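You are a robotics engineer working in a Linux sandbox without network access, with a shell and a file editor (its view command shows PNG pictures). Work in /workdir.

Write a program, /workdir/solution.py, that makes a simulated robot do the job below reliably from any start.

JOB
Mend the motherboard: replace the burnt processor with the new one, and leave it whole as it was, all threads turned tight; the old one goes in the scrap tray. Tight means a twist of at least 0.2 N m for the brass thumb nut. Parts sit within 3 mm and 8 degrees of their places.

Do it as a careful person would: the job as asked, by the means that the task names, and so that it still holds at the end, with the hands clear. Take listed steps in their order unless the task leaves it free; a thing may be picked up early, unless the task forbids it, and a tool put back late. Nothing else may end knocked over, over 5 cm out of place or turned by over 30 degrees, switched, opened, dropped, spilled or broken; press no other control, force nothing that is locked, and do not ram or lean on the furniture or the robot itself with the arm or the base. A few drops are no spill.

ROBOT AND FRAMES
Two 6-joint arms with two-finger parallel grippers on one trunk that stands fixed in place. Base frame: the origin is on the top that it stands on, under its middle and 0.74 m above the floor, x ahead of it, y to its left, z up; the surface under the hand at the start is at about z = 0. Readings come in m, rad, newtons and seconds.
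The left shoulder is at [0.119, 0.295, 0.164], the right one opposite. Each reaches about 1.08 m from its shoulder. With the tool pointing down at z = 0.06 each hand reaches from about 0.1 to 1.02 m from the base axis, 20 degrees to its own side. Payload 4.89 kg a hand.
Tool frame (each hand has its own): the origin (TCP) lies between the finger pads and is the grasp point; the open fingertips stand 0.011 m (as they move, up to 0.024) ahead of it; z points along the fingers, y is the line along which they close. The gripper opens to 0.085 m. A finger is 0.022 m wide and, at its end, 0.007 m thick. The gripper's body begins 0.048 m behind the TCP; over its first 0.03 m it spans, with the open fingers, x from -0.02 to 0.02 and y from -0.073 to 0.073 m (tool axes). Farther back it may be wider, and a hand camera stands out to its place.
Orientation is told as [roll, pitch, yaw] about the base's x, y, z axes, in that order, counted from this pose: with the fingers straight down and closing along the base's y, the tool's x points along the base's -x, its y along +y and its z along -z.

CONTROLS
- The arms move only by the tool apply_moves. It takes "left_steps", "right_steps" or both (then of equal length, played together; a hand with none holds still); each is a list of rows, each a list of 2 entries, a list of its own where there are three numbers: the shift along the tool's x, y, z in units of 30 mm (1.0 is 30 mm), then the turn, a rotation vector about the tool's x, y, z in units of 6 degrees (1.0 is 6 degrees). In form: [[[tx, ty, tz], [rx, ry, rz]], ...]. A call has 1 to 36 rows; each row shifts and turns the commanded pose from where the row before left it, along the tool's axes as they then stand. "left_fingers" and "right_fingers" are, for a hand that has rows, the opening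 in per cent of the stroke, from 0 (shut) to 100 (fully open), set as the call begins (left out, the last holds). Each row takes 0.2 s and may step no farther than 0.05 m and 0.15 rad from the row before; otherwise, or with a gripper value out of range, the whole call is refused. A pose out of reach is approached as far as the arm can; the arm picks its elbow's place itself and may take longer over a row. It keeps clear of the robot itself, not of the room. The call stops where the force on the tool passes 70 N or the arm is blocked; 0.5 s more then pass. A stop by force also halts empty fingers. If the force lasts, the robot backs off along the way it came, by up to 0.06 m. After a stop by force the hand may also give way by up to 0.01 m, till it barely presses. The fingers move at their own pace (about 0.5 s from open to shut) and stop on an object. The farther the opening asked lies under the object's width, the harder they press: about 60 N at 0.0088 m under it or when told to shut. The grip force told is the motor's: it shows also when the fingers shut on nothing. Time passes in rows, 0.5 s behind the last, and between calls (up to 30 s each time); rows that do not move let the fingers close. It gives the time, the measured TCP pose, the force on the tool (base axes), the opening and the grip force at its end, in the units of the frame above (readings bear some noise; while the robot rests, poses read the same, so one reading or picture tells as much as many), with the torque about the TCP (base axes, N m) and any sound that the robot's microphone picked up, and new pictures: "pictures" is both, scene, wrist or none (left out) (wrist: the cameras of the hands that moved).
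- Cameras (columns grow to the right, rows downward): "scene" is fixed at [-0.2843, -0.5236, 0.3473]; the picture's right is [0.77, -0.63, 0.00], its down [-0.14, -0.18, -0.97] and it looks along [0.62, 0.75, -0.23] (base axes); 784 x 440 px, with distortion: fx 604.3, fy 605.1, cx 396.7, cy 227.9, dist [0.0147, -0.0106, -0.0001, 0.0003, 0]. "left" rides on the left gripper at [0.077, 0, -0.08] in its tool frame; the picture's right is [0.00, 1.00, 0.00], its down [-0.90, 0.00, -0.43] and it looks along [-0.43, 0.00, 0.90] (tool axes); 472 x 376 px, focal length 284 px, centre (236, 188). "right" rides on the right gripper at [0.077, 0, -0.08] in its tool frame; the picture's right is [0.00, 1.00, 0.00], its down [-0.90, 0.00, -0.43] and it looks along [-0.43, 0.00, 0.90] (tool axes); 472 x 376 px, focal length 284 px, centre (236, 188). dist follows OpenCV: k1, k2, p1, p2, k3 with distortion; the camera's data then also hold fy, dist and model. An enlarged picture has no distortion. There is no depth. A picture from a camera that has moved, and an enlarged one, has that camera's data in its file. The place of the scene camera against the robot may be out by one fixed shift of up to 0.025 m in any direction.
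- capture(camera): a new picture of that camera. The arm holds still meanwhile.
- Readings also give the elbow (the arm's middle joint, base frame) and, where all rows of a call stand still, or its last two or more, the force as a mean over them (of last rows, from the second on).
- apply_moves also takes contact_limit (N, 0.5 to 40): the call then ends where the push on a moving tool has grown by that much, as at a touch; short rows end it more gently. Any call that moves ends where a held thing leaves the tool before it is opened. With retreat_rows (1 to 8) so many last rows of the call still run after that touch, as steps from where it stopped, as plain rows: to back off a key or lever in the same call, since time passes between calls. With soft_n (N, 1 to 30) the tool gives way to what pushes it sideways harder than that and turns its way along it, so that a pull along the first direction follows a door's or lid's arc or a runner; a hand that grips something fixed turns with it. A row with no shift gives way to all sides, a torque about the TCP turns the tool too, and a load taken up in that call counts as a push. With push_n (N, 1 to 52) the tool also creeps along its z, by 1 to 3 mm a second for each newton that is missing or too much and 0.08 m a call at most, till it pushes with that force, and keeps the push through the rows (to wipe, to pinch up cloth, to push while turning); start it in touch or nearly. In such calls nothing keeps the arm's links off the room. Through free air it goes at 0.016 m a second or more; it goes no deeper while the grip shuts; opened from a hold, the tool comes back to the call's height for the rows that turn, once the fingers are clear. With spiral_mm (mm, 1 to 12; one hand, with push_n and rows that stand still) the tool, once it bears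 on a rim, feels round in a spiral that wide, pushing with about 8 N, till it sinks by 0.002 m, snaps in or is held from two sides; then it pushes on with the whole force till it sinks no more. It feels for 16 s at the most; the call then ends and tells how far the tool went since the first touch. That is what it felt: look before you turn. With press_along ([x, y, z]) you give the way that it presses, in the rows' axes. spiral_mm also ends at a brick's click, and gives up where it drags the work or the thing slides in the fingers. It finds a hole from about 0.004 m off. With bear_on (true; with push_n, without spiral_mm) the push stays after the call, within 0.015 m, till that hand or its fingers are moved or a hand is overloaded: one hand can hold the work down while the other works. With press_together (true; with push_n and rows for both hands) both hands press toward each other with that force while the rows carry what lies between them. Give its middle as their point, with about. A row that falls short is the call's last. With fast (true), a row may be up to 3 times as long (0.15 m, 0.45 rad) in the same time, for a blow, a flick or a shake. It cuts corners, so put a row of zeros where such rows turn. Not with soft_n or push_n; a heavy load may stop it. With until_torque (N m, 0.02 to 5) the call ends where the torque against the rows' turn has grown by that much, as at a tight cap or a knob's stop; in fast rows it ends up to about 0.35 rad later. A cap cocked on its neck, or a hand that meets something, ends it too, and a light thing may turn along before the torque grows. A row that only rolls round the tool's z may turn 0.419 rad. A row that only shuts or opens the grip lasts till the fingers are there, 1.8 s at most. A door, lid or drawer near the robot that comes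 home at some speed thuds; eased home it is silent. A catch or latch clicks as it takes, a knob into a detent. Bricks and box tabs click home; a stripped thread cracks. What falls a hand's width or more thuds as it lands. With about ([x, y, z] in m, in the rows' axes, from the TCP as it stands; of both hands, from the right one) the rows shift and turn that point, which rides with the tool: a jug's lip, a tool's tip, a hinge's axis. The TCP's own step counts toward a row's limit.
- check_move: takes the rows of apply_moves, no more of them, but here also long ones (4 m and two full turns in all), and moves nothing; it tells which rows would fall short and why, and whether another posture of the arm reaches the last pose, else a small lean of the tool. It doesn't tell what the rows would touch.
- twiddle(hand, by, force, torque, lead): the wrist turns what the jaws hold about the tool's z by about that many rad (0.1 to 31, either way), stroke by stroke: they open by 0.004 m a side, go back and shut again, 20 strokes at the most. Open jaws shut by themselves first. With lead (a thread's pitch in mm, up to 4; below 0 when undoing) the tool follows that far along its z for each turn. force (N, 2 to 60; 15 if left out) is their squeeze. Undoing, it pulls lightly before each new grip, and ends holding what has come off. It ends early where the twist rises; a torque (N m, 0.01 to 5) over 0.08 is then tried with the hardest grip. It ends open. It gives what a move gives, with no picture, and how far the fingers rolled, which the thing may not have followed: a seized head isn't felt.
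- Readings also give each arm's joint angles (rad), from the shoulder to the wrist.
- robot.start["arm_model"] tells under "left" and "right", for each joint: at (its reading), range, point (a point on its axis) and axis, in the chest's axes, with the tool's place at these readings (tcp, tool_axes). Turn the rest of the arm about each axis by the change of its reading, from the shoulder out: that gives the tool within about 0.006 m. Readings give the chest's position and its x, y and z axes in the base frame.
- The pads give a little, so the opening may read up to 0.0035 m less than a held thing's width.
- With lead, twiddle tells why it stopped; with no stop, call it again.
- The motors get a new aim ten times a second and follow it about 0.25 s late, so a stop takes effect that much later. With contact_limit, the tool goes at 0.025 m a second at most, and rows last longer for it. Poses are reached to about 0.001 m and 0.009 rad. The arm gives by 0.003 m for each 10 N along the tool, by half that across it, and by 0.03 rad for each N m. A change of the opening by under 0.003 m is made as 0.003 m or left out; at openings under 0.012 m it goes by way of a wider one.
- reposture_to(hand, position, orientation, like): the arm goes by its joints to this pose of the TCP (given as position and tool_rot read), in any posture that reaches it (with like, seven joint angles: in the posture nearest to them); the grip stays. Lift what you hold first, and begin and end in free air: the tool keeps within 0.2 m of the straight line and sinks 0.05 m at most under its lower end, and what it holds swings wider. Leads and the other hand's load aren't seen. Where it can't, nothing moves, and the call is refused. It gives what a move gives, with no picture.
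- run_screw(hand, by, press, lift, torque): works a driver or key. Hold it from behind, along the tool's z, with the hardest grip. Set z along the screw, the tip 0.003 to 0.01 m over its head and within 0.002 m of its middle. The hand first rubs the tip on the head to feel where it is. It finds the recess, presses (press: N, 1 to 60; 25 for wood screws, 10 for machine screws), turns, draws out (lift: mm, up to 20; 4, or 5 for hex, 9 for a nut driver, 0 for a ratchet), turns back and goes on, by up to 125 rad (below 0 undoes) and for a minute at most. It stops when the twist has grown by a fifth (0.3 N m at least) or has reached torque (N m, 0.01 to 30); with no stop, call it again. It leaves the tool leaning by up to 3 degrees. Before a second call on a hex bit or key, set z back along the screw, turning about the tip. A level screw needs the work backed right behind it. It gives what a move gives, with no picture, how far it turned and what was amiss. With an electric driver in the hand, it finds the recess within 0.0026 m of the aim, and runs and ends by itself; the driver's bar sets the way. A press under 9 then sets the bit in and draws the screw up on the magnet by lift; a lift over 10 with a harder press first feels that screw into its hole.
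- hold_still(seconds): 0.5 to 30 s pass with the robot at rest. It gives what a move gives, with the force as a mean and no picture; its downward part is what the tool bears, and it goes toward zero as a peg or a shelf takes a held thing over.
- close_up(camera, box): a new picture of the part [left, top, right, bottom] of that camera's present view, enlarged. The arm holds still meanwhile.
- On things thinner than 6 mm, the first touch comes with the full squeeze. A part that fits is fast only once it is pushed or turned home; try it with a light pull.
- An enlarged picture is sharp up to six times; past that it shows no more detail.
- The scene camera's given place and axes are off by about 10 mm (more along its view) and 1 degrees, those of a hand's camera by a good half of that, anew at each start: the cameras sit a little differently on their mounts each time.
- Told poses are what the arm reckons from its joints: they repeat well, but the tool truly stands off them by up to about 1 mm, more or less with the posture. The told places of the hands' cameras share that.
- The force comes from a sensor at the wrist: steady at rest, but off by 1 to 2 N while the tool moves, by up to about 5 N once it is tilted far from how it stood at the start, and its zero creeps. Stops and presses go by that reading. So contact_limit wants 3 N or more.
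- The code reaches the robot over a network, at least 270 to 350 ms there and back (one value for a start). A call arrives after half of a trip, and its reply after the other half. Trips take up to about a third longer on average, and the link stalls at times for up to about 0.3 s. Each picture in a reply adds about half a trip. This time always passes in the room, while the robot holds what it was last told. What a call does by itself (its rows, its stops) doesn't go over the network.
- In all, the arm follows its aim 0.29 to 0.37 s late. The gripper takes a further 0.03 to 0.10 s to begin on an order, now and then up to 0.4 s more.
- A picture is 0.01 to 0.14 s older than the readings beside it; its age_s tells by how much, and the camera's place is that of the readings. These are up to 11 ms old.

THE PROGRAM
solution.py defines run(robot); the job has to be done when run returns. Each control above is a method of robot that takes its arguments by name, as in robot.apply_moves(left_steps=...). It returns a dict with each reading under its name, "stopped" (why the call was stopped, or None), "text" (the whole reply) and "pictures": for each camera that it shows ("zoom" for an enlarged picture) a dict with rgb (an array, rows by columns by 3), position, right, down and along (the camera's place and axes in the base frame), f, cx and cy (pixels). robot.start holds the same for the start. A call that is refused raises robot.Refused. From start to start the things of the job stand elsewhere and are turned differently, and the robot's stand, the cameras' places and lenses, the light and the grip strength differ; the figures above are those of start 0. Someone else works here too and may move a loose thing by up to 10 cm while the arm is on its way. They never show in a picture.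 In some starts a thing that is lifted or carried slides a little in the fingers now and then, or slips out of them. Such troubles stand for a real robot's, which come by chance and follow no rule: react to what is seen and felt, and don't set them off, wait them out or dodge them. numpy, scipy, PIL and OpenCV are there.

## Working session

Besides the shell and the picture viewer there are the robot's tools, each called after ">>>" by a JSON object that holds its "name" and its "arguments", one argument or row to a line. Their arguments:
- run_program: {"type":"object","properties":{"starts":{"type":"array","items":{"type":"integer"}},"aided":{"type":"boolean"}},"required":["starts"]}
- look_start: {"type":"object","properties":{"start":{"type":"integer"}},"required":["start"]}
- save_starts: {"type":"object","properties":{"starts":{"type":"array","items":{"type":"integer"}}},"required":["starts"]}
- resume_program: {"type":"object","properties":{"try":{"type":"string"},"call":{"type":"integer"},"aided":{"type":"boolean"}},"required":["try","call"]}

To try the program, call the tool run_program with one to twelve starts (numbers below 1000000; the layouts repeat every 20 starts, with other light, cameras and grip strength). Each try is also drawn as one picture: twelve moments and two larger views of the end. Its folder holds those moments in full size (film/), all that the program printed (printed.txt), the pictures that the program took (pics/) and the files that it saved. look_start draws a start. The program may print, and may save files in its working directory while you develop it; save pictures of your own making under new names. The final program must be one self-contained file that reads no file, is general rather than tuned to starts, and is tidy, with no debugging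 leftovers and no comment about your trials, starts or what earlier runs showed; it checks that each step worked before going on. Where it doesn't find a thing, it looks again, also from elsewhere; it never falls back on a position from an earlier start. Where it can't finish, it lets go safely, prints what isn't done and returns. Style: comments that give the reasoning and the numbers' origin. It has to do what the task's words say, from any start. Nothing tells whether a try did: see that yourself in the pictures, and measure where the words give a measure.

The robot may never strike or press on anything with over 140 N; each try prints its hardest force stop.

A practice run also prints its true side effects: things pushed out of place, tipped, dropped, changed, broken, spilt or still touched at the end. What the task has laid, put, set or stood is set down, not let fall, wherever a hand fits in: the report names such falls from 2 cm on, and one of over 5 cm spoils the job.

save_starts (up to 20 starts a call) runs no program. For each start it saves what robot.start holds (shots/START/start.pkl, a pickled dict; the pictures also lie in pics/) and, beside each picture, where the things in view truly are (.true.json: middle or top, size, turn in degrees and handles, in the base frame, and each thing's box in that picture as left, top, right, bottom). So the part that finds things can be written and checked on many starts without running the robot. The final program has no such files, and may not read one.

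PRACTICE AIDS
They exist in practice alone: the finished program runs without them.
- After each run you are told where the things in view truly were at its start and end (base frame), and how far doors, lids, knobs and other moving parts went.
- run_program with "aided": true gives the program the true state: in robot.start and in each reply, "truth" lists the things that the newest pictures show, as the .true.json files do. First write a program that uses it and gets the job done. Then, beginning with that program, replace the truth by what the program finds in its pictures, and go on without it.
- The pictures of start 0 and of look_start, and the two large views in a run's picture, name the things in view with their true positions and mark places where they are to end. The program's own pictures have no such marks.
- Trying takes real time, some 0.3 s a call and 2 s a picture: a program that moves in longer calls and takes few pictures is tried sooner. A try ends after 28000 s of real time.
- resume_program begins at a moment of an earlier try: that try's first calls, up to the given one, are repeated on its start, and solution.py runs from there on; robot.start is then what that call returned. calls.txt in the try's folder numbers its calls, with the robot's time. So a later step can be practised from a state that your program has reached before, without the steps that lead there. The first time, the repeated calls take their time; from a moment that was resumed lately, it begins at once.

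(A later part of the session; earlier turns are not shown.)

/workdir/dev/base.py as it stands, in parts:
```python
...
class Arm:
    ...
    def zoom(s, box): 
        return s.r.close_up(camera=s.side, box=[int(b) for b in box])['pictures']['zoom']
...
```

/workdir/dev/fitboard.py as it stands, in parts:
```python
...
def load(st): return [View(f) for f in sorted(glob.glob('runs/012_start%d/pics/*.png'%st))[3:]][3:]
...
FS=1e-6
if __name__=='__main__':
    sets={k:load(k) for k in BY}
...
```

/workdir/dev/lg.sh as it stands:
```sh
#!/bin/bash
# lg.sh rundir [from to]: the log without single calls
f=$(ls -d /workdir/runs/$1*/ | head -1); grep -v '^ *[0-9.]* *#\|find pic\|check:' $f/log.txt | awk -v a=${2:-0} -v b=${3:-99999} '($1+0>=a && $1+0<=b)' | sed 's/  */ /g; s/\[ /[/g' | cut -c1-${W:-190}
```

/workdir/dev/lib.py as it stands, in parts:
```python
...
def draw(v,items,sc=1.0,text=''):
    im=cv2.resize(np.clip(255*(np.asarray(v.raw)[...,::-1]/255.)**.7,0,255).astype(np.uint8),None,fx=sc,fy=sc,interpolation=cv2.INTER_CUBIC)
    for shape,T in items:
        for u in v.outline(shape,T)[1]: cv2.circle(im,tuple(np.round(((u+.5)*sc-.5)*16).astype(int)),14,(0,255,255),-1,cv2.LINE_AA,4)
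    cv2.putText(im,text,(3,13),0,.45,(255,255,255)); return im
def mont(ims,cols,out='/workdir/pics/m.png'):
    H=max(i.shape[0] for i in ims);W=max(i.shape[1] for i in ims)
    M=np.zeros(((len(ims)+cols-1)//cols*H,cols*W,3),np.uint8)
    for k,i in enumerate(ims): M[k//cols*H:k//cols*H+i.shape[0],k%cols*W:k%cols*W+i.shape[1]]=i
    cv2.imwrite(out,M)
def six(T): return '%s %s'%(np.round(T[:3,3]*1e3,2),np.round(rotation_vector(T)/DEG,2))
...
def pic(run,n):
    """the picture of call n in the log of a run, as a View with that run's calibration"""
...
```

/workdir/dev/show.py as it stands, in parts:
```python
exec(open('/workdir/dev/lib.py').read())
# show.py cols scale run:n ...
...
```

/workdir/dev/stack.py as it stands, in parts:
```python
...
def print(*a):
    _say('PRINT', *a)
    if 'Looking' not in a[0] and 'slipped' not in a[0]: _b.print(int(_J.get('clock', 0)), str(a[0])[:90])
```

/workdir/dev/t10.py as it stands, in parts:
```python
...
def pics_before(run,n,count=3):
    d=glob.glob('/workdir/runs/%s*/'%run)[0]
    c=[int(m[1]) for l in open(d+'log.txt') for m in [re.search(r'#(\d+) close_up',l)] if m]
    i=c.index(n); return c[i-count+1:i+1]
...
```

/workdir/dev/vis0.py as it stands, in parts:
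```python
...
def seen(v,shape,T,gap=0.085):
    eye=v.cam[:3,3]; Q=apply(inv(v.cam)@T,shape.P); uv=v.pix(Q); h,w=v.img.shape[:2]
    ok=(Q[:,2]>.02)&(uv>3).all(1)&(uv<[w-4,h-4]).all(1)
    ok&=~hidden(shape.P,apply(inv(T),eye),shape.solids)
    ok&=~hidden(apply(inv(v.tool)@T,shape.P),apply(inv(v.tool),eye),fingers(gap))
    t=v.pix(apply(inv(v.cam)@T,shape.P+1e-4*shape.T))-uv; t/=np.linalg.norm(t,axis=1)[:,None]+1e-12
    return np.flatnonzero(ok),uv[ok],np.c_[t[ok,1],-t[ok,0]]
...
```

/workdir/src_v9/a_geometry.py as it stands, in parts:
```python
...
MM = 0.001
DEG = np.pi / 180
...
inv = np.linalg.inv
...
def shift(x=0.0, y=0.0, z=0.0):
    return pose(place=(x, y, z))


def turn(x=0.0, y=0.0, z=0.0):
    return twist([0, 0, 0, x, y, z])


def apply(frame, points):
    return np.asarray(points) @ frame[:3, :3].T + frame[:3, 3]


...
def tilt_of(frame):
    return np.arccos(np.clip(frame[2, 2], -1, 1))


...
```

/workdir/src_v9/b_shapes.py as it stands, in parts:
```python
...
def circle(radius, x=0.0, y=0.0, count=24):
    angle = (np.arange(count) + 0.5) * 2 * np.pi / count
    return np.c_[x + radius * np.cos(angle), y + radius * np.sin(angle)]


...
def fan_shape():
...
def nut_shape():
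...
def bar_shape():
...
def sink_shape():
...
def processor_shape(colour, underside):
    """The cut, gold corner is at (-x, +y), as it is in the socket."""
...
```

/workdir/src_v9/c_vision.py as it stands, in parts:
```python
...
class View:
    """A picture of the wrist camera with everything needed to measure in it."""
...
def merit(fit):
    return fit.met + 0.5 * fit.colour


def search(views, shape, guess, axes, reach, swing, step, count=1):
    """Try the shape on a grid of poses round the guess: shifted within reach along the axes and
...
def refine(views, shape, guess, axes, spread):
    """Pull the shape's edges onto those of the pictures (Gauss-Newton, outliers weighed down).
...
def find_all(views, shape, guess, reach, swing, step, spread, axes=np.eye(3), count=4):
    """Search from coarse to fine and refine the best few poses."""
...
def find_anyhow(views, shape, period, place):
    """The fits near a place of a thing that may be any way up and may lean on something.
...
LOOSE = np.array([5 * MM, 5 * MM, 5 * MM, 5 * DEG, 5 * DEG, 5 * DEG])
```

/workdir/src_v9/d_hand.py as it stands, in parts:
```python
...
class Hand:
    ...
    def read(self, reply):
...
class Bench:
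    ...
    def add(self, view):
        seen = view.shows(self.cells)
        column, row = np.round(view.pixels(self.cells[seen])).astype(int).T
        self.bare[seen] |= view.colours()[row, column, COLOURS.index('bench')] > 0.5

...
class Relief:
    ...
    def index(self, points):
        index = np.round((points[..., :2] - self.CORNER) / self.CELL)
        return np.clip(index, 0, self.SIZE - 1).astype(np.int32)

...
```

View /workdir/pics/m.png

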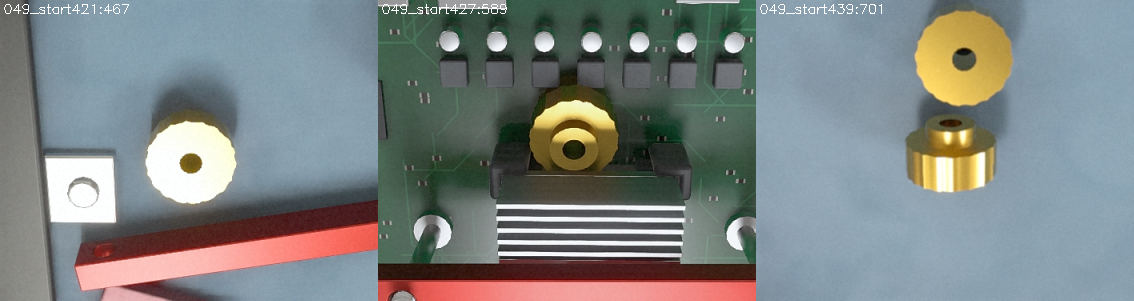

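```bash
cd /workdir; W=190 dev/lg.sh "049*439" 941 1301 | grep 'clamp bar' | grep -v 'Looking\|LOCATE\|FREE\|SUSP\|TAKE_ST' | sed 's/at \[[^]]*\] pic//' | head -24;  W=190 dev/lg.sh "049*421" 450 960 | grep -v 'Looking\|LOCATE\|FREE\|SUSP\|TAKE_ST\|SIGHT.*True' | sed 's/at \[[^]]*\] pic//' | head -24
```

```text
 941.7 PRINT DROP clamp bar [181.4 59.9 106.7][0. 0.2 0.4]
 943.1 PRINT The clamp bar has slipped out of the fingers.
 944.6 PICK clamp bar
 970.2 INSPECT clamp bar False  545 best mid [198.3 110.9 19.6] tilt 106 col 0.80 met 0.58 t 4 T [194 110 27] y-78.0 t102
 996.6 INSPECT clamp bar False  557 best mid [196.4 111.6 13.3] tilt 108 col 0.87 met 0.55 t 4 T [194 110 27] y-78.0 t102
1022.5 INSPECT clamp bar False  569 best mid [196.7 112.1 15.1] tilt 71 col 0.79 met 0.54 t 5 T [194 110 27] y-78.0 t102
1063.5 INSPECT clamp bar False  589 best mid [197. 110.2 13.7] tilt 109 col 0.84 met 0.54 t 4 T [194 110 27] y-78.0 t102
1089.2 INSPECT clamp bar False  601 best mid [250.6 -159.7 15.9] tilt 85 col 0.74 met 0.46 t 4 T [194 110 27] y-78.0 t102
1136.4 INSPECT clamp bar False  625 best mid [200.2 -214.9 17.4] tilt 95 col 0.73 met 0.49 t 5 T [194 110 27] y-78.0 t102
1163.1 INSPECT clamp bar False  637 best mid [304.7 -220.8 10. ] tilt 90 col 0.77 met 0.53 t 3 T [194 110 27] y-78.0 t102
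1197.3 INSPECT clamp bar False  657 best mid [249.9 -281.3 18.5] tilt 67 col 0.75 met 0.49 t 3 T [194 110 27] y-78.0 t102
1227.8 INSPECT clamp bar True  673 best mid [301.3 -216.6 6.3] tilt 90 col 0.66 met 0.67 t 3 took mid [301. -217. 6.] tilt 90 T [194 110 27] y-78.0 t102
1227.8 SET_RIGHT clamp bar
1300.1 TOPPLE clamp bar
1300.1 DRAG_OUT clamp bar
1300.1 PRINT Stopped: cannot reach the clamp bar. Not done: the clamp bar put on; the first thumb nut screwed on; the second thumb nut screwed on; the thumb nuts turned tight; the fan pushed
 453.2 PLACE [510. -250. 0.][0. 0. 0.1]
 453.2 PRINT STACK clamp bar on first thumb nut [180.2 -99.9 0. ][0. 0. 0.] [165.3 -121.9 0. ][0. 0. 0.1]
 453.2 SET_DOWN clamp bar
 490.3 INSPECT clamp bar False  253 best mid [151.6 -116.5 -8.3] tilt 106 col 0.87 met 0.63 t 5 T [150 -123 7] y-80.0 t90
 517.1 INSPECT clamp bar False  265 best mid [250.6 -159.9 14.6] tilt 88 col 0.70 met 0.51 t 4 T [150 -123 7] y-80.0 t90
 545.7 INSPECT clamp bar True  281 best mid [300.1 -211.6 17.7] tilt 90 col 0.58 met 0.67 t 4 took mid [300. -212. 18.] tilt 90 T [150 -123 7] y-80.0 t90
 545.7 PICK clamp bar
 582.2 INSPECT clamp bar False  297 best mid [150.1 -122.3 -3.4] tilt 91 col 0.71 met 0.60 t 4 T [150 -123 7] y-80.0 t90
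 608.3 INSPECT clamp bar False  309 best mid [304.2 -218.8 8.6] tilt 90 col 0.73 met 0.52 t 4 T [150 -123 7] y-80.0 t90
 634.5 INSPECT clamp bar False  321 best mid [252.6 -160.1 15.1] tilt 90 col 0.69 met 0.54 t 4 T [150 -123 7] y-80.0 t90
 667.5 INSPECT clamp bar False  337 best mid [199.4 -215.5 13.7] tilt 90 col 0.69 met 0.50 t 5 T [150 -123 7] y-80.0 t90
 697.7 INSPECT clamp bar False  353 best mid [250.5 -281. 18.2] tilt 75 col 0.76 met 0.45 t 5 T [150 -123 7] y-80.0 t90
 734.5 INSPECT clamp bar False  369 best mid [303.4 -215.5 7.1] tilt 90 col 0.69 met 0.59 t 4 T [150 -123 7] y-80.0 t90
 768.5 INSPECT clamp bar False  385 best mid [152.3 -120.2 -8.8] tilt 106 col 0.85 met 0.61 t 4 T [150 -123 7] y-80.0 t90
 799.3 INSPECT clamp bar False  401 best mid [248.3 -279.6 16.9] tilt 112 col 0.74 met 0.54 t 5 T [150 -123 7] y-80.0 t90
 825.4 INSPECT clamp bar False  413 best mid [250.4 -279.9 17.6] tilt 90 col 0.79 met 0.42 t 5 T [150 -123 7] y-80.0 t90
 879.3 INSPECT clamp bar True  437 best mid [303.7 -213.7 8.7] tilt 94 col 0.69 met 0.57 t 4 took mid [304. -214. 9.] tilt 94 T [150 -123 7] y-80.0 t90
 879.3 SET_RIGHT clamp bar
 907.4 SIGHT first thumb nut False [271.2 -141.3 0. ][0. 0. 0.] T [331 -341 8] y75.0 t0 [180 -100 8] y146.0 t0
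 944.8 INSPECT first thumb nut True  467 best mid [180.1 -100. 7.8] tilt 0 col 0.81 met 0.90 t 8 took mid [180. -100. 8.] tilt 0 T [331 -341 8] y75.0 t0 [180 -100 8] y1
 959.0 TOPPLE clamp bar
 959.0 DRAG_OUT clamp bar
 959.0 PRINT Stopped: cannot reach the clamp bar. Not done: the clamp bar taken off; the heat sink taken off; the burnt processor laid in the scrap tray; the new processor put on; the heat s
 959.0 WITHDRAW 
```

```bash
cd /workdir; sed -n 150,286p src/c_vision.py; cat dev/lib.py
```

```text
        best = np.arange(len(pixels)), merit.argmax(1)
        before, here, after = before[best], here[best], after[best]
        vertex = 0.25 * (before - after) / np.minimum(before - 2 * here + after, -1e-6)
        weights = (merit[best] > 0) * here ** 2 / (here ** 2 + 36)
        return steps[best[1]] + np.clip(vertex, -0.25, 0.25), weights


Fit = namedtuple('Fit', 'frame colour met')     # met: the share of the edges that are there


def merit(fit):
    return fit.met + 0.5 * fit.colour


def search(views, shape, guess, axes, reach, swing, step, count=1):
    """Try the shape on a grid of poses round the guess: shifted within reach along the axes and
    turned within swing about them. Gives the count best poses that are not each other's
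    neighbours, each with its colour score."""
    shifts = lattice(*(span(r, step) for r in reach)) @ axes.T
    pivot = pose(axes, apply(guess, shape.middle))
    pitch = 1.5 * step / shape.radius           # moves the shape's rim by little more than a step
    found = []
    for angles in lattice(*(span(s, min(s, pitch)) if s else [0] for s in swing)):
        frame = pivot @ turn(*angles) @ inv(pivot) @ guess
        colour, edges = np.mean([view.match(shape, frame, shifts, step) for view in views], axis=0)
        total = colour + edges
        for _ in range(count):
            k = total.argmax()
            found.append((total[k], shift(*shifts[k]) @ frame, colour[k]))
            total[np.linalg.norm(shifts - shifts[k], axis=1) < 2.5 * step] = -np.inf
    best, corners = [], shape.corners()
    for _, frame, colour in sorted(found, key=lambda item: -item[0]):
        if len(best) < count and all(np.abs(apply(frame, corners) - apply(other, corners)).max()
                                     > 2.5 * step for other, _ in best):
            best.append((frame, colour))
    return best


def refine(views, shape, guess, axes, spread):
    """Pull the shape's edges onto those of the pictures (Gauss-Newton, outliers weighed down).
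    spread says how far it may be expected to shift along the axes and to turn about them."""
    pivot = pose(axes, apply(guess, shape.middle))
    rest = inv(pivot) @ guess
    x, met = np.zeros(6), 0.0
    for reach in np.array([1.5, 1.2, 1.0, 0.8, 0.6, 0.5, 0.4, 0.4]) * MM:
        frame = pivot @ twist(x) @ rest
        normal, right, hits, worth = np.diag(1 / spread ** 2), -x / spread ** 2, 0.0, 0.0
        for view in views:
            seen, pixels, normals = view.outline(shape, frame)
            if seen.sum() < 8:
                continue
            scale = view.scale(frame)
            within = max(1.5, reach * scale)
            offsets, weights = view.snap(pixels, normals, within)
            error = 0.3 + 0.1 * MM * scale          # of an edge in the picture and in the model
            weights *= shape.worth[seen]
            hits += weights @ (1 / (1 + (offsets / (2.5 * error)) ** 4))
            worth += shape.worth[seen].sum()
            # Neighbouring points err alike, so a whole shape counts as 40 independent ones.
            weights *= 40 / error ** 2 / (1 + (offsets / (0.35 * within)) ** 2)
            slopes = np.array([
                ((view.pixels(apply(pivot @ twist(x + nudge) @ rest, shape.points[seen])) - pixels)
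                 * normals).sum(1) / 1e-6 for nudge in 1e-6 * np.eye(6)])
            normal += (slopes * weights) @ slopes.T
            right += (slopes * weights) @ offsets
        x = x + np.linalg.solve(normal, right)
        met = hits / max(worth, 0.2 * len(views))   # a scrap of the shape is no proof
    frame = pivot @ twist(x) @ rest
    colour = np.mean([view.match(shape, frame, np.zeros((1, 3)), 0)[0] for view in views])
    return Fit(frame, colour, met)


def find_all(views, shape, guess, reach, swing, step, spread, axes=np.eye(3), count=4):
    """Search from coarse to fine and refine the best few poses."""
    fits = []
    for frame, _ in search(views, shape, guess, axes, reach, swing, step, count):
        fine = step
        while fine > 0.8 * MM:
            near, turned = np.minimum(reach, 1.4 * fine), np.minimum(swing, 1.5 * fine / shape.radius)
            fine /= 3
            for about_one_axis in np.diag(turned)[turned > 0] if turned.any() else [turned]:
                frame = search(views, shape, frame, axes, near, about_one_axis, fine)[0][0]
        fits.append(refine(views, shape, frame, axes, spread))
    return fits


def find(*arguments, **options):
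    return max(find_all(*arguments, **options), key=merit)


def lying(shape, way_up, place):
    """The shape's pose, that way up, with its middle over a place and its lowest point at it."""
    x, y, _ = apply(way_up, shape.middle)
    return shift(*place - np.array([x, y, apply(way_up, shape.corners())[:, 2].min()])) @ way_up


def find_anyhow(views, shape, period, place):
    """The fits near a place of a thing that may be any way up and may lean on something.
    Most things come to rest level, so such fits get a small bonus."""
    step, fits = shape.radius / 16 + 2 * MM, []
    for way_up in shape.ways_up:
        swing = period / 2 if abs(way_up[2, 2]) > 0.5 else np.pi
        for frame, _ in search(views, shape, lying(shape, way_up, place), np.eye(3),
                               (0.024, 0.024, 0.024), (0, 0, swing), step, count=2):
            near, turned = [2 * step] * 3, 2 * step / shape.radius
            fits += find_all(views, shape, frame, near, (36 * DEG, 36 * DEG, turned), step, LOOSE, count=2)
            fits += [fit._replace(met=fit.met + 0.04) for fit in
                     find_all(views, shape, frame, near, (0, 0, turned), step, LEVEL, count=2)]
    return fits


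def as_seen(view, shape, frame):
    """The shape with its edges moved to where this picture has them, its pose being known.
    Fitted to a later picture from the same side, it is free of the model's small errors."""
    seen, pixels, normals = view.outline(shape, frame)
    offsets, weights = view.snap(pixels, normals, max(1.5, 0.7 * MM * view.scale(frame)))
    to_camera = inv(view.camera) @ frame
    points = apply(to_camera, shape.points[seen])
    points[:, :2] += normals * (offsets * (weights > 0.5) * points[:, 2] / view.focal)[:, None]
    learnt = copy(shape)
    learnt.moved = np.zeros_like(shape.points)
    learnt.moved[seen] = apply(inv(to_camera), points) - shape.points[seen]
    learnt.points = shape.points + learnt.moved
    return learnt


# How free a thing is, as three shifts and three turns. RESTING: on a top of known height. LEVEL: on
# any top. In the tool's axes (y between the pads), GRIPPED: still resting; HELD: as it was last
# seen; SLID: anywhere between the pads. LOOSE: anyhow.
RESTING = np.array([5 * MM, 5 * MM, 0.2 * MM, 0.15 * DEG, 0.15 * DEG, 5 * DEG])
LEVEL = np.array([5 * MM, 5 * MM, 5 * MM, 0.15 * DEG, 0.15 * DEG, 5 * DEG])
GRIPPED = np.array([5 * MM, 0.3 * MM, 0.2 * MM, 0.15 * DEG, 0.15 * DEG, 1 * DEG])
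HELD = np.array([0.3 * MM, 0.3 * MM, 0.3 * MM, 0.4 * DEG, 0.5 * DEG, 1 * DEG])
SLID = np.array([5 * MM, 0.5 * MM, 5 * MM, 0.4 * DEG, 5 * DEG, 1 * DEG])
LOOSE = np.array([5 * MM, 5 * MM, 5 * MM, 5 * DEG, 5 * DEG, 5 * DEG])


import sys, glob, json, pickle, time
exec(''.join(open('/workdir/src/'+f).read() for f in ('a_geometry.py','b_shapes.py','c_vision.py')))
np.set_printoptions(precision=4,suppress=True,linewidth=170)
MOUNT=pose(np.array([[0,1,0],[-0.9026,0,-0.4305],[-0.4305,0,0.9026]]).T,[0.077,0,-0.08])
def load(path,fix=np.eye(4),gap=.085,bench=(-.22,-.14)):
    c=json.load(open(path.replace('.png','.json'))); c['rgb']=cv2.imread(path)[...,::-1]
    v=View(c,np.eye(4),gap,fix,np.array(bench)); v.tool=v.told@inv(MOUNT); v.raw=c['rgb']; v.name=path; return v
def draw(v,items,sc=1.0,text=''):
    im=cv2.resize(np.clip(255*(np.asarray(v.raw)[...,::-1]/255.)**.7,0,255).astype(np.uint8),None,fx=sc,fy=sc,interpolation=cv2.INTER_CUBIC)
    for shape,T in items:
        for u in v.outline(shape,T)[1]: cv2.circle(im,tuple(np.round(((u+.5)*sc-.5)*16).astype(int)),14,(0,255,255),-1,cv2.LINE_AA,4)
    cv2.putText(im,text,(3,13),0,.45,(255,255,255)); return im
def mont(ims,cols,out='/workdir/pics/m.png'):
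    H=max(i.shape[0] for i in ims);W=max(i.shape[1] for i in ims)
    M=np.zeros(((len(ims)+cols-1)//cols*H,cols*W,3),np.uint8)
    for k,i in enumerate(ims): M[k//cols*H:k//cols*H+i.shape[0],k%cols*W:k%cols*W+i.shape[1]]=i
    cv2.imwrite(out,M)
def six(T): return '%s %s'%(np.round(T[:3,3]*1e3,2),np.round(rotation_vector(T)/DEG,2))
import re
def pic(run,n):
    """the picture of call n in the log of a run, as a View with that run's calibration"""
    d=glob.glob('/workdir/runs/%s*/'%run)[0]; calls=[]; gap=.085
    for l in open(d+'log.txt'):
        m=re.search(r' gap ([\d.]+)',l)
        if m: gap=float(m[1])/1e3
        m=re.search(r'#(\d+) (capture|close_up)',l)
        if m: calls.append((int(m[1]),gap))
    files=sorted((f for f in glob.glob(d+'pics/*.png') if '/000_' not in f),key=lambda f:int(f.split('/')[-1].split('_')[0]))
    k=[c[0] for c in calls].index(n); cal=np.load(d+'cal.npz')
    v=load(files[k],cal['e'],calls[k][1],cal['c']); v.board=cal['b']
    try: v.truth=json.load(open(files[k].replace('.png','.true.json')))
    except Exception: v.truth=None
    return v
```

```bash
cd /workdir; cat > dev/t40.py <<'EOF'
exec(open('/workdir/dev/lib.py').read())
def views(run,last):
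    L=[int(m[1]) for l in open(glob.glob('/workdir/runs/%s*/log.txt'%run)[0]) for m in [re.search(r'#(\d+) close_up',l)] if m]
    k=L.index(last); return [pic(run,n) for n in L[k-2:k+1]]
if __name__=='__main__':
  ims=[]
  for run,last,sh,mid,yaw,tilt in (('049_start421',253,bar_shape(),(150,-123,7),-80,90),('049_start439',545,bar_shape(),(194,110,27),-78,102),('049_start420',380,nut_shape(),(244,-67,15),-2,44)):
    vs=views(run,last); fits=[]
    for a in (0,90,180,270):
      for s in (1,-1):
        T=shift(*np.array(mid)*MM)@turn(z=(yaw+a)*DEG)@turn(y=s*tilt*DEG)@shift(*-sh.middle)
        fits.append(refine(vs,sh,T,np.eye(3),LOOSE))
    f=max(fits,key=merit); print(run,six(f.frame@shift(*sh.middle)),f.colour,f.met)
    for v in vs: ims.append(draw(v,[(sh,f.frame)],360/v.size[0]))
  mont(ims,3)
EOF
python3 dev/t40.py; grep -h 'INSPECT.*pic \(253\|545\|380\) ' runs/049_start4{21,39,20}/log.txt | cut -c1-90
```

```text
049_start421 [ 149.97 -122.44    7.14] [-7.87 86.72  8.12] 0.5931503185127575 0.8403503889009551
049_start439 [195.2 110.   26.7] [   9.45 -101.39    9.62] 0.6849972244471823 0.7484331187418827
049_start420 [243.79 -66.79  14.57] [ 38.24 -29.58  85.85] 0.15660375996333029 0.8045428956609251
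 490.3   INSPECT clamp bar False at [ 149. -122.    0.] pic 253 best mid [ 151.6 -116.5   
 970.2   INSPECT clamp bar False at [182.  60.  30.] pic 545 best mid [198.3 110.9  19.6] 
 753.0   INSPECT second thumb nut False at [245. -72.   0.] pic 380 best mid [244.8 -68.8 
```

View /workdir/pics/m.png

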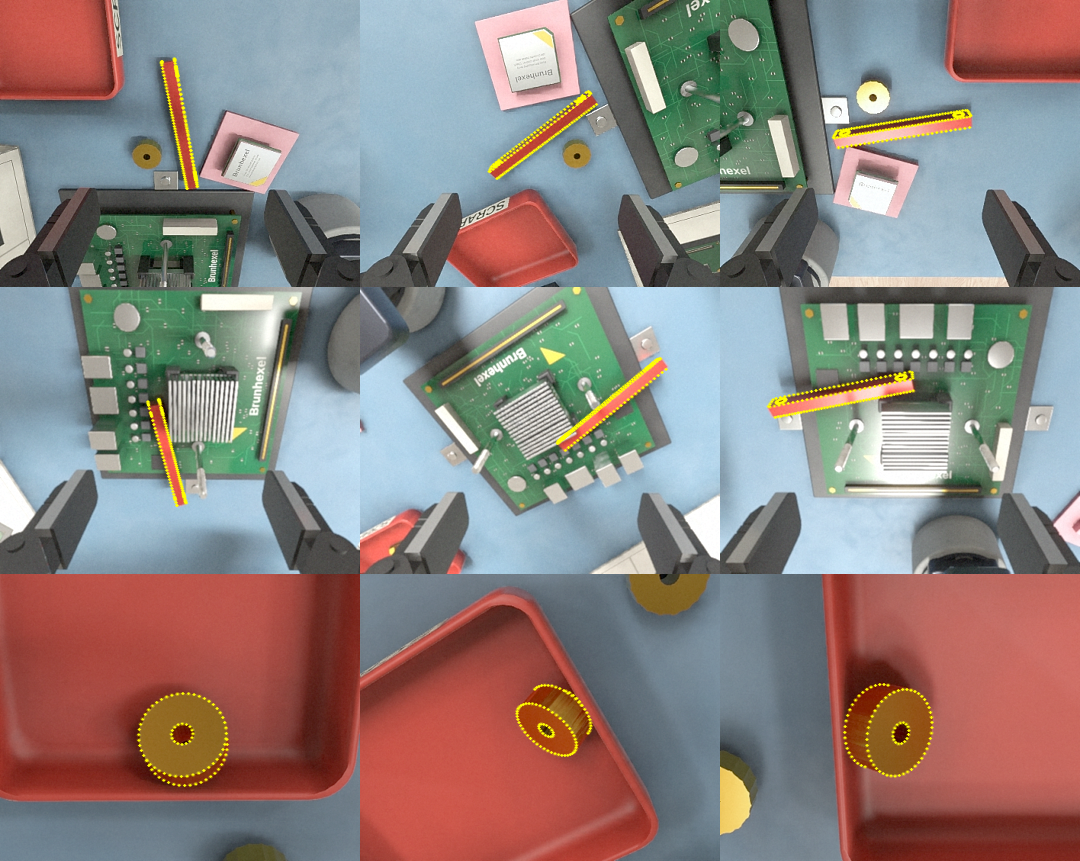

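```bash
cd /workdir; sed -n 1,140p src/b_shapes.py | sed -n 58,140p
```

```text
    """What a thing looks like: edges, solids that hide edges, and spots of known colour.
    Its origin is the middle of its foot, with z up and y along the line of the studs."""

    def __init__(self, step):
        self.step = step
        self.solids, self.hulls = [], []        # as planes, and as corners
        self.skin = np.zeros((0, 3))            # as points, too dense for a stud to pass between
        self.points, self.directions = np.zeros((0, 3)), np.zeros((0, 3))
        self.spots, self.colours, self.weights = np.zeros((0, 3)), np.zeros(0, int), np.zeros(0)
        self.facing = np.zeros((0, 3))          # of each spot; zero for those beside the thing
        self.pinches = []       # where it can be gripped: (middle, closing line, width)
        self.downs = []         # what it can stand on: (direction, grasps that it takes to right it)
        self.ways_up = [np.eye(4)]      # the same as turns, without those that look alike
        self.tipping = 0        # let go at up to this tilt, it falls upright

    def edge(self, outline, z, step=None):
        points, directions = along(outline, step or self.step)
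        self.points = np.r_[self.points, np.c_[points, np.full(len(points), z)] * MM]
        self.directions = np.r_[self.directions, np.c_[directions, np.zeros(len(points))]]

    def solid(self, outline, z0, z1):
        normals, offsets = prism(outline, z0, z1)
        hull = np.array([[x, y, z] for x, y in outline for z in (z0, z1)]) * MM
        counts = (np.ptp(hull, axis=0) // 0.015 + 2).astype(int)
        grid = lattice(*map(np.linspace, hull.min(0), hull.max(0), counts))
        self.solids.append((normals, offsets))
        self.hulls.append(hull)
        self.skin = np.r_[self.skin, hull, grid[(grid @ normals.T < offsets + 0.1 * MM).all(1)]]

    def block(self, outline, z0, z1):
        self.solid(outline, z0, z1)
        self.edge(outline, z0)
        self.edge(outline, z1)

    def paint(self, colour, spots, z, weight=1.0, facing=Z):
        """The spots have this colour; with a weight below zero they have another."""
        count = len(spots)
        self.spots = np.r_[self.spots, np.c_[np.array(spots), np.full(count, z)] * MM]
        self.colours = np.r_[self.colours, [COLOURS.index(colour)] * count]
        self.weights = np.r_[self.weights, [weight / count] * count]
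        self.facing = np.r_[self.facing, np.broadcast_to(facing, (count, 3))]

    def paint_sides(self, colour, outline, heights, step):
        """About a third of the sides faces up when the thing has fallen over."""
        spots, directions = along(outline, step)
        for z in heights:
            self.paint(colour, spots, z, 3 / len(heights), np.cross(np.c_[directions, 0 * spots[:, 0]], Z))

    def surround(self, colour, outline, height, step, weight=1.0):
        """The thing's colour ends within this outline, which keeps it from matching larger things."""
        for z in (0, height):
            self.paint(colour, along(outline, step)[0], z, -weight / 2, facing=0)

    def upright_edge(self, x, y, z0, z1):
        heights = np.linspace(z0, z1, 5)[1:-1]
        self.points = np.r_[self.points, lattice([x], [y], heights) * MM]
        self.directions = np.r_[self.directions, [[0, 0, 1]] * len(heights)]

    def pinch(self, middles, line, width):
        self.pinches += [(np.array(middle) * MM, line, width * MM) for middle in middles]

    def stands(self, sides, tipping):
        self.downs = [(-Z, 0), (Z, 2)] + [(sign * side, 1) for side in sides for sign in (-1, 1)]
        self.ways_up += [turn(x=np.pi)] + [turn(*np.cross(Z, side) * np.pi / 2) for side in sides[:2]]
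        self.tipping = tipping * DEG

    def finished(self):
        """Edges along x, y and z each fix other things, so the rarer kind counts for more."""
        kind = np.abs(self.directions).argmax(1)
        self.worth = np.bincount(kind)[kind] ** -0.7
        self.worth /= self.worth.sum()
        self.low, self.high = self.points.min(0), self.points.max(0)
        self.low[2] = 0
        self.middle = (self.low + self.high) / 2
        self.radius = np.linalg.norm(self.points - self.middle, axis=1).max()
        self.moved = np.zeros_like(self.points)
        return self

    def corners(self, margin=0.0):
        return lattice(*zip(self.low - [margin, margin, 0], self.high + [margin, margin, 0]))


# The sizes below are measured on the parts, in rectified close-ups.
```

```bash
cd /workdir; cat > dev/t41.py <<'EOF'
__name__='x'; exec(open('/workdir/dev/t40.py').read())
SH={'fan':(fan_shape(),np.pi),'nut':(nut_shape(),0),'bar':(bar_shape(),np.pi),'sink':(sink_shape(),np.pi),'burnt':(processor_shape('brown','olive'),2*np.pi),'new':(processor_shape('grey','green'),2*np.pi)}
def cases():
    out=[]; seen=set()
    for d in sorted(glob.glob('/workdir/runs/0[4-9]*/')):
        if not glob.glob(d+'log.txt') or not glob.glob(d+'pics/*zoom.png') or not glob.glob(d+'cal.npz'): continue
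        for l in open(d+'log.txt'):
            m=re.search(r'INSPECT (.*) (True|False) at \[([^\]]*)\] pic (\d+).* T (.*)',l)
            if not m: continue
            key=next((k for k in SH if k in m[1]),None); place=np.array(m[3].split(),float)
            for t in re.finditer(r'\[([^\]]*)\] y(\S+) t(\d+)',m[5]):
                c=np.array(t[1].split(),float); sig=(d.split('start')[1],key,tuple(np.round(c/6)),int(t[3])//15,m[2],tuple(np.round(place/12)))
                if key and np.abs(c-place)[:2].max()<24 and sig not in seen:
                    seen.add(sig); out.append((d.split('/')[-2],int(m[4]),key,place*MM,c*MM,int(t[3])))
    return out
def judge(c,fits):
    sh=SH[c[2]][0]; ok=[f for f in fits if apply(f.frame,sh.skin)[:,2].min()>-2.5*MM] or fits
    f=max(ok,key=merit); e=np.linalg.norm(apply(f.frame,sh.middle)-c[4])*1e3; t=tilt_of(f.frame)/DEG
    dt=abs(t-c[5]) if c[2]!='bar' else min(abs(t-c[5]),abs(180-t-c[5]))
    return e<3.5 and dt<10, merit(f), f.colour, e, dt
def test(fn,cs,name):
    n=0; t0=time.process_time()
    for c in cs:
        r=judge(c,fn(views(c[0],c[1]),*SH[c[2]],c[3])); good=r[0] and r[1]>.95 and r[2]>.3; n+=good
        if not good: print('  ',c[0][4:],c[1],c[2],np.round(c[4]*1e3),c[5],'ok' if r[0] else 'WRONG','m %.2f col %.2f e %.1f dt %.0f'%r[1:],flush=True)
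    print(name,n,'of',len(cs),'%.0fs'%(time.process_time()-t0),flush=True)
EOF
cat > /tmp/r.py <<'EOF'
exec(open('/workdir/dev/t41.py').read())
cs=cases(); from collections import Counter; print(Counter(c[2] for c in cs)); k=int(sys.argv[1])
test(find_anyhow,cs[k::2],'base')
EOF
(timeout 570 python3 /tmp/r.py 0 > /tmp/r0.txt 2>&1 &  timeout 570 python3 /tmp/r.py 1 > /tmp/r1.txt 2>&1; wait); cat /tmp/r0.txt /tmp/r1.txt
```

```text
Counter({'nut': 112, 'bar': 58, 'fan': 23, 'sink': 19, 'burnt': 19, 'new': 9})
   start401 173 nut [ 161. -126.   12.] 54 WRONG m 1.22 col 0.69 e 23.0 dt 54
   start403 153 nut [165. 100.  73.] 0 WRONG m 0.60 col 0.36 e 78.2 dt 72
   start403 1349 nut [41. 42.  8.] 180 ok m 0.71 col 0.39 e 2.1 dt 0
   start403 1478 nut [41. 42.  8.] 180 ok m 0.68 col 0.39 e 1.8 dt 0
   start406 234 nut [165. 100.  79.] 0 WRONG m 0.64 col 0.54 e 27.6 dt 90
   start420 304 nut [220. -11.   8.] 0 WRONG m 1.26 col 0.82 e 23.4 dt 39
   start420 469 nut [244. -67.  15.] 44 WRONG m 0.64 col 0.50 e 5.7 dt 44
   start421 253 bar [ 150. -123.    7.] 90 WRONG m 0.85 col 0.56 e 2.2 dt 90
   start421 385 bar [ 150. -123.    7.] 90 WRONG m 0.88 col 0.56 e 2.1 dt 90
Counter({'nut': 112, 'bar': 58, 'fan': 23, 'sink': 19, 'burnt': 19, 'new': 9})
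   start403 1591 nut [165.   0.  73.] 0 WRONG m 0.70 col 0.71 e 21.6 dt 90
   start406 210 nut [165. 100.  79.] 0 WRONG m 0.62 col 0.50 e 33.9 dt 90
   start411 266 nut [159. -99.   8.] 0 WRONG m 1.26 col 0.84 e 23.7 dt 38
   start411 365 bar [165.  50.  60.] 0 WRONG m 0.87 col 0.84 e 9.8 dt 90
   start418 321 nut [ 240. -200.    8.] 0 WRONG m 1.19 col 0.64 e 17.5 dt 0
   start420 380 nut [244. -67.  15.] 44 WRONG m 0.69 col 0.56 e 6.9 dt 24
   start420 485 nut [244. -67.  15.] 44 WRONG m 0.68 col 0.55 e 6.0 dt 44
   start421 297 bar [ 150. -123.    7.] 90 WRONG m 0.92 col 0.85 e 1.8 dt 69
   start422 434 new [  58. -185.   12.] 25 WRONG m 0.92 col 0.64 e 1.6 dt 11
   start424 70 fan [ 271. -198.   29.] 24 ok m 0.97 col 0.15 e 0.6 dt 0
```

```bash
cd /workdir; cat > /tmp/r.py <<'EOF'
exec(open('/workdir/dev/t41.py').read())
# all logged inspections: how well do false fits do?
import collections
worst=collections.defaultdict(list); hard=[]
for d in sorted(glob.glob('/workdir/runs/0[3-9]*/')):
    if not glob.glob(d+'log.txt'): continue
    for l in open(d+'log.txt'):
        m=re.search(r'INSPECT (.*) (True|False) at \[([^\]]*)\] pic (\d+) best mid \[([^\]]*)\] tilt (\d+) col (\S+) met (\S+).* T (.+)',l)
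        if not m: continue
        key=next((k for k in SH if k in m[1]),'tray'); mid=np.array(m[5].split(),float)
        ts=[np.array(t[1].split(),float) for t in re.finditer(r'\[([^\]]*)\] y(\S+) t(\d+)',m[9])]
        if not ts or (key=='nut' and len(ts)<2 and m[2]=='True'): continue
        e=min(np.linalg.norm(t-mid) for t in ts)
        if e>20: worst[key].append((float(m[8]),float(m[7]),d.split('/')[-2],int(m[4])))
        elif m[2]=='False' and d.split('/')[-2]>'040': hard.append((d.split('/')[-2],int(m[4])))
for k,v in worst.items(): print(k,len(v),sorted(v)[::-1][:3])
cs=cases(); H=[c for c in cs if c[:2] in hard]; print([(c[0][9:],c[1],c[2]) for c in H]); pickle.dump((H,cs),open('/tmp/cs.pkl','wb'))
EOF
python3 /tmp/r.py
```

```text
new 16 [(0.77, 0.52, '035_start203', 626), (0.76, 0.51, '035_start203', 703), (0.73, 0.56, '035_start203', 472)]
fan 31 [(0.62, 0.74, '035_start217', 75), (0.53, 0.43, '043_start409', 1366), (0.52, 0.23, '049_start424', 122)]
burnt 1 [(0.7, 0.47, '035_start295', 345)]
bar 26 [(0.67, 0.66, '049_start439', 673), (0.67, 0.58, '049_start421', 281), (0.59, 0.74, '049_start430', 531)]
nut 28 [(0.64, 0.46, '049_start427', 577), (0.6, 0.16, '043_start403', 1425), (0.59, 0.17, '043_start403', 1331)]
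sink 7 [(0.62, 0.58, '043_start409', 346), (0.51, 0.81, '043_start409', 370), (0.41, 0.67, '049_start436', 506)]
[('403', 1349, 'nut'), ('403', 1478, 'nut'), ('411', 365, 'bar'), ('420', 380, 'nut'), ('420', 469, 'nut'), ('420', 485, 'nut'), ('421', 253, 'bar'), ('421', 297, 'bar'), ('421', 385, 'bar'), ('424', 70, 'fan'), ('430', 382, 'bar'), ('430', 423, 'bar'), ('430', 491, 'bar'), ('432', 289, 'nut'), ('439', 557, 'bar')]
```

```bash
cd /workdir; cat > dev/t42.py <<'EOF'
exec(open('/workdir/dev/t41.py').read())
H,cs=pickle.load(open('/tmp/cs.pkl','rb'))
H=[c for c in H if c[0][9:] not in ('403','411')]+[c for c in cs if c[:2]==('049_start422',434)]
def v1(views,shape,period,place):
    return find_anyhow(views,shape,period,np.r_[place[:2],max(place[2],.022)])
def hop(views,shape,fits,n=2):
    out=list(fits)
    for fit in sorted(fits,key=merit)[::-1][:n]:
        pivot=shift(*apply(fit.frame,shape.middle))
        for x,y in circle(22*DEG,count=6):
            out+=find_all(views,shape,pivot@turn(x,y)@inv(pivot)@fit.frame,[4*MM]*3,(0,0,0),2*MM,LOOSE,count=1)
    return out
def v2(views,shape,period,place): return hop(views,shape,v1(views,shape,period,place),1)
_m=View.match
def v3(views,shape,period,place,w=.3,base=v1):
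    global search
    s0=search
    def s(*a,**k):
        View.match=lambda *b: (lambda c,e:(w*c,e))(*_m(*b)) if a[4][0]<.02 else _m(*b)
        r=s0(*a,**k); View.match=_m; return r
    search=s; r=base(views,shape,period,place); search=s0; return r
def v4(*a): return v3(*a,base=find_anyhow)
EOF
cat > /tmp/r.py <<'EOF'
exec(open('/workdir/dev/t42.py').read())
for n in sys.argv[1:]: test(globals()[n],H,n)
EOF
(timeout 570 python3 /tmp/r.py v1 v2 > /tmp/r0.txt 2>&1 &  timeout 570 python3 /tmp/r.py v3 v4 > /tmp/r1.txt 2>&1; wait); cat /tmp/r0.txt /tmp/r1.txt
```

```text
   start420 380 nut [244. -67.  15.] 44 WRONG m 0.68 col 0.57 e 7.0 dt 24
   start420 469 nut [244. -67.  15.] 44 WRONG m 0.64 col 0.50 e 5.7 dt 44
   start420 485 nut [244. -67.  15.] 44 WRONG m 0.68 col 0.55 e 6.0 dt 44
   start421 253 bar [ 150. -123.    7.] 90 WRONG m 0.85 col 0.55 e 2.2 dt 90
   start421 297 bar [ 150. -123.    7.] 90 WRONG m 0.88 col 0.54 e 2.1 dt 90
   start421 385 bar [ 150. -123.    7.] 90 WRONG m 0.88 col 0.56 e 2.1 dt 90
   start424 70 fan [ 271. -198.   29.] 24 ok m 0.97 col 0.15 e 0.6 dt 0
   start430 491 bar [ 208. -188.   24.] 14 ok m 0.85 col 0.42 e 0.9 dt 3
   start432 289 nut [ 160. -100.    8.] 0 ok m 0.92 col 0.56 e 0.3 dt 0
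   start439 557 bar [194. 110.  27.] 102 WRONG m 0.95 col 0.90 e 12.0 dt 2
   start422 434 new [  58. -185.   12.] 25 WRONG m 0.92 col 0.64 e 1.6 dt 11
v1 2 of 13 75s
   start420 380 nut [244. -67.  15.] 44 ok m 0.87 col 0.14 e 0.5 dt 0
   start420 469 nut [244. -67.  15.] 44 WRONG m 0.64 col 0.50 e 5.7 dt 44
   start420 485 nut [244. -67.  15.] 44 WRONG m 0.68 col 0.55 e 6.0 dt 44
   start421 253 bar [ 150. -123.    7.] 90 WRONG m 0.85 col 0.55 e 2.2 dt 90
   start421 297 bar [ 150. -123.    7.] 90 WRONG m 0.88 col 0.54 e 2.1 dt 90
   start421 385 bar [ 150. -123.    7.] 90 WRONG m 0.88 col 0.56 e 2.1 dt 90
   start424 70 fan [ 271. -198.   29.] 24 ok m 0.97 col 0.15 e 0.6 dt 0
   start430 491 bar [ 208. -188.   24.] 14 ok m 0.85 col 0.42 e 0.9 dt 3
   start432 289 nut [ 160. -100.    8.] 0 ok m 0.92 col 0.56 e 0.3 dt 0
   start439 557 bar [194. 110.  27.] 102 WRONG m 0.95 col 0.90 e 12.0 dt 2
   start422 434 new [  58. -185.   12.] 25 WRONG m 0.92 col 0.64 e 1.6 dt 11
v2 2 of 13 78s
   start420 380 nut [244. -67.  15.] 44 WRONG m 0.66 col 0.45 e 2.4 dt 17
   start420 469 nut [244. -67.  15.] 44 WRONG m 0.64 col 0.50 e 5.7 dt 44
   start420 485 nut [244. -67.  15.] 44 WRONG m 0.69 col 0.50 e 3.1 dt 20
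   start424 70 fan [ 271. -198.   29.] 24 ok m 0.97 col 0.15 e 0.6 dt 0
   start432 289 nut [ 160. -100.    8.] 0 ok m 0.91 col 0.55 e 0.3 dt 0
v3 8 of 13 75s
   start420 380 nut [244. -67.  15.] 44 WRONG m 0.70 col 0.56 e 6.8 dt 23
   start420 469 nut [244. -67.  15.] 44 WRONG m 0.64 col 0.50 e 5.7 dt 44
   start420 485 nut [244. -67.  15.] 44 WRONG m 0.69 col 0.50 e 3.1 dt 20
   start424 70 fan [ 271. -198.   29.] 24 ok m 0.97 col 0.15 e 0.6 dt 0
   start430 382 bar [165.  50.  60.] 0 WRONG m 0.87 col 0.71 e 13.1 dt 85
   start432 289 nut [ 160. -100.    8.] 0 ok m 0.89 col 0.50 e 0.3 dt 0
v4 7 of 13 73s
```

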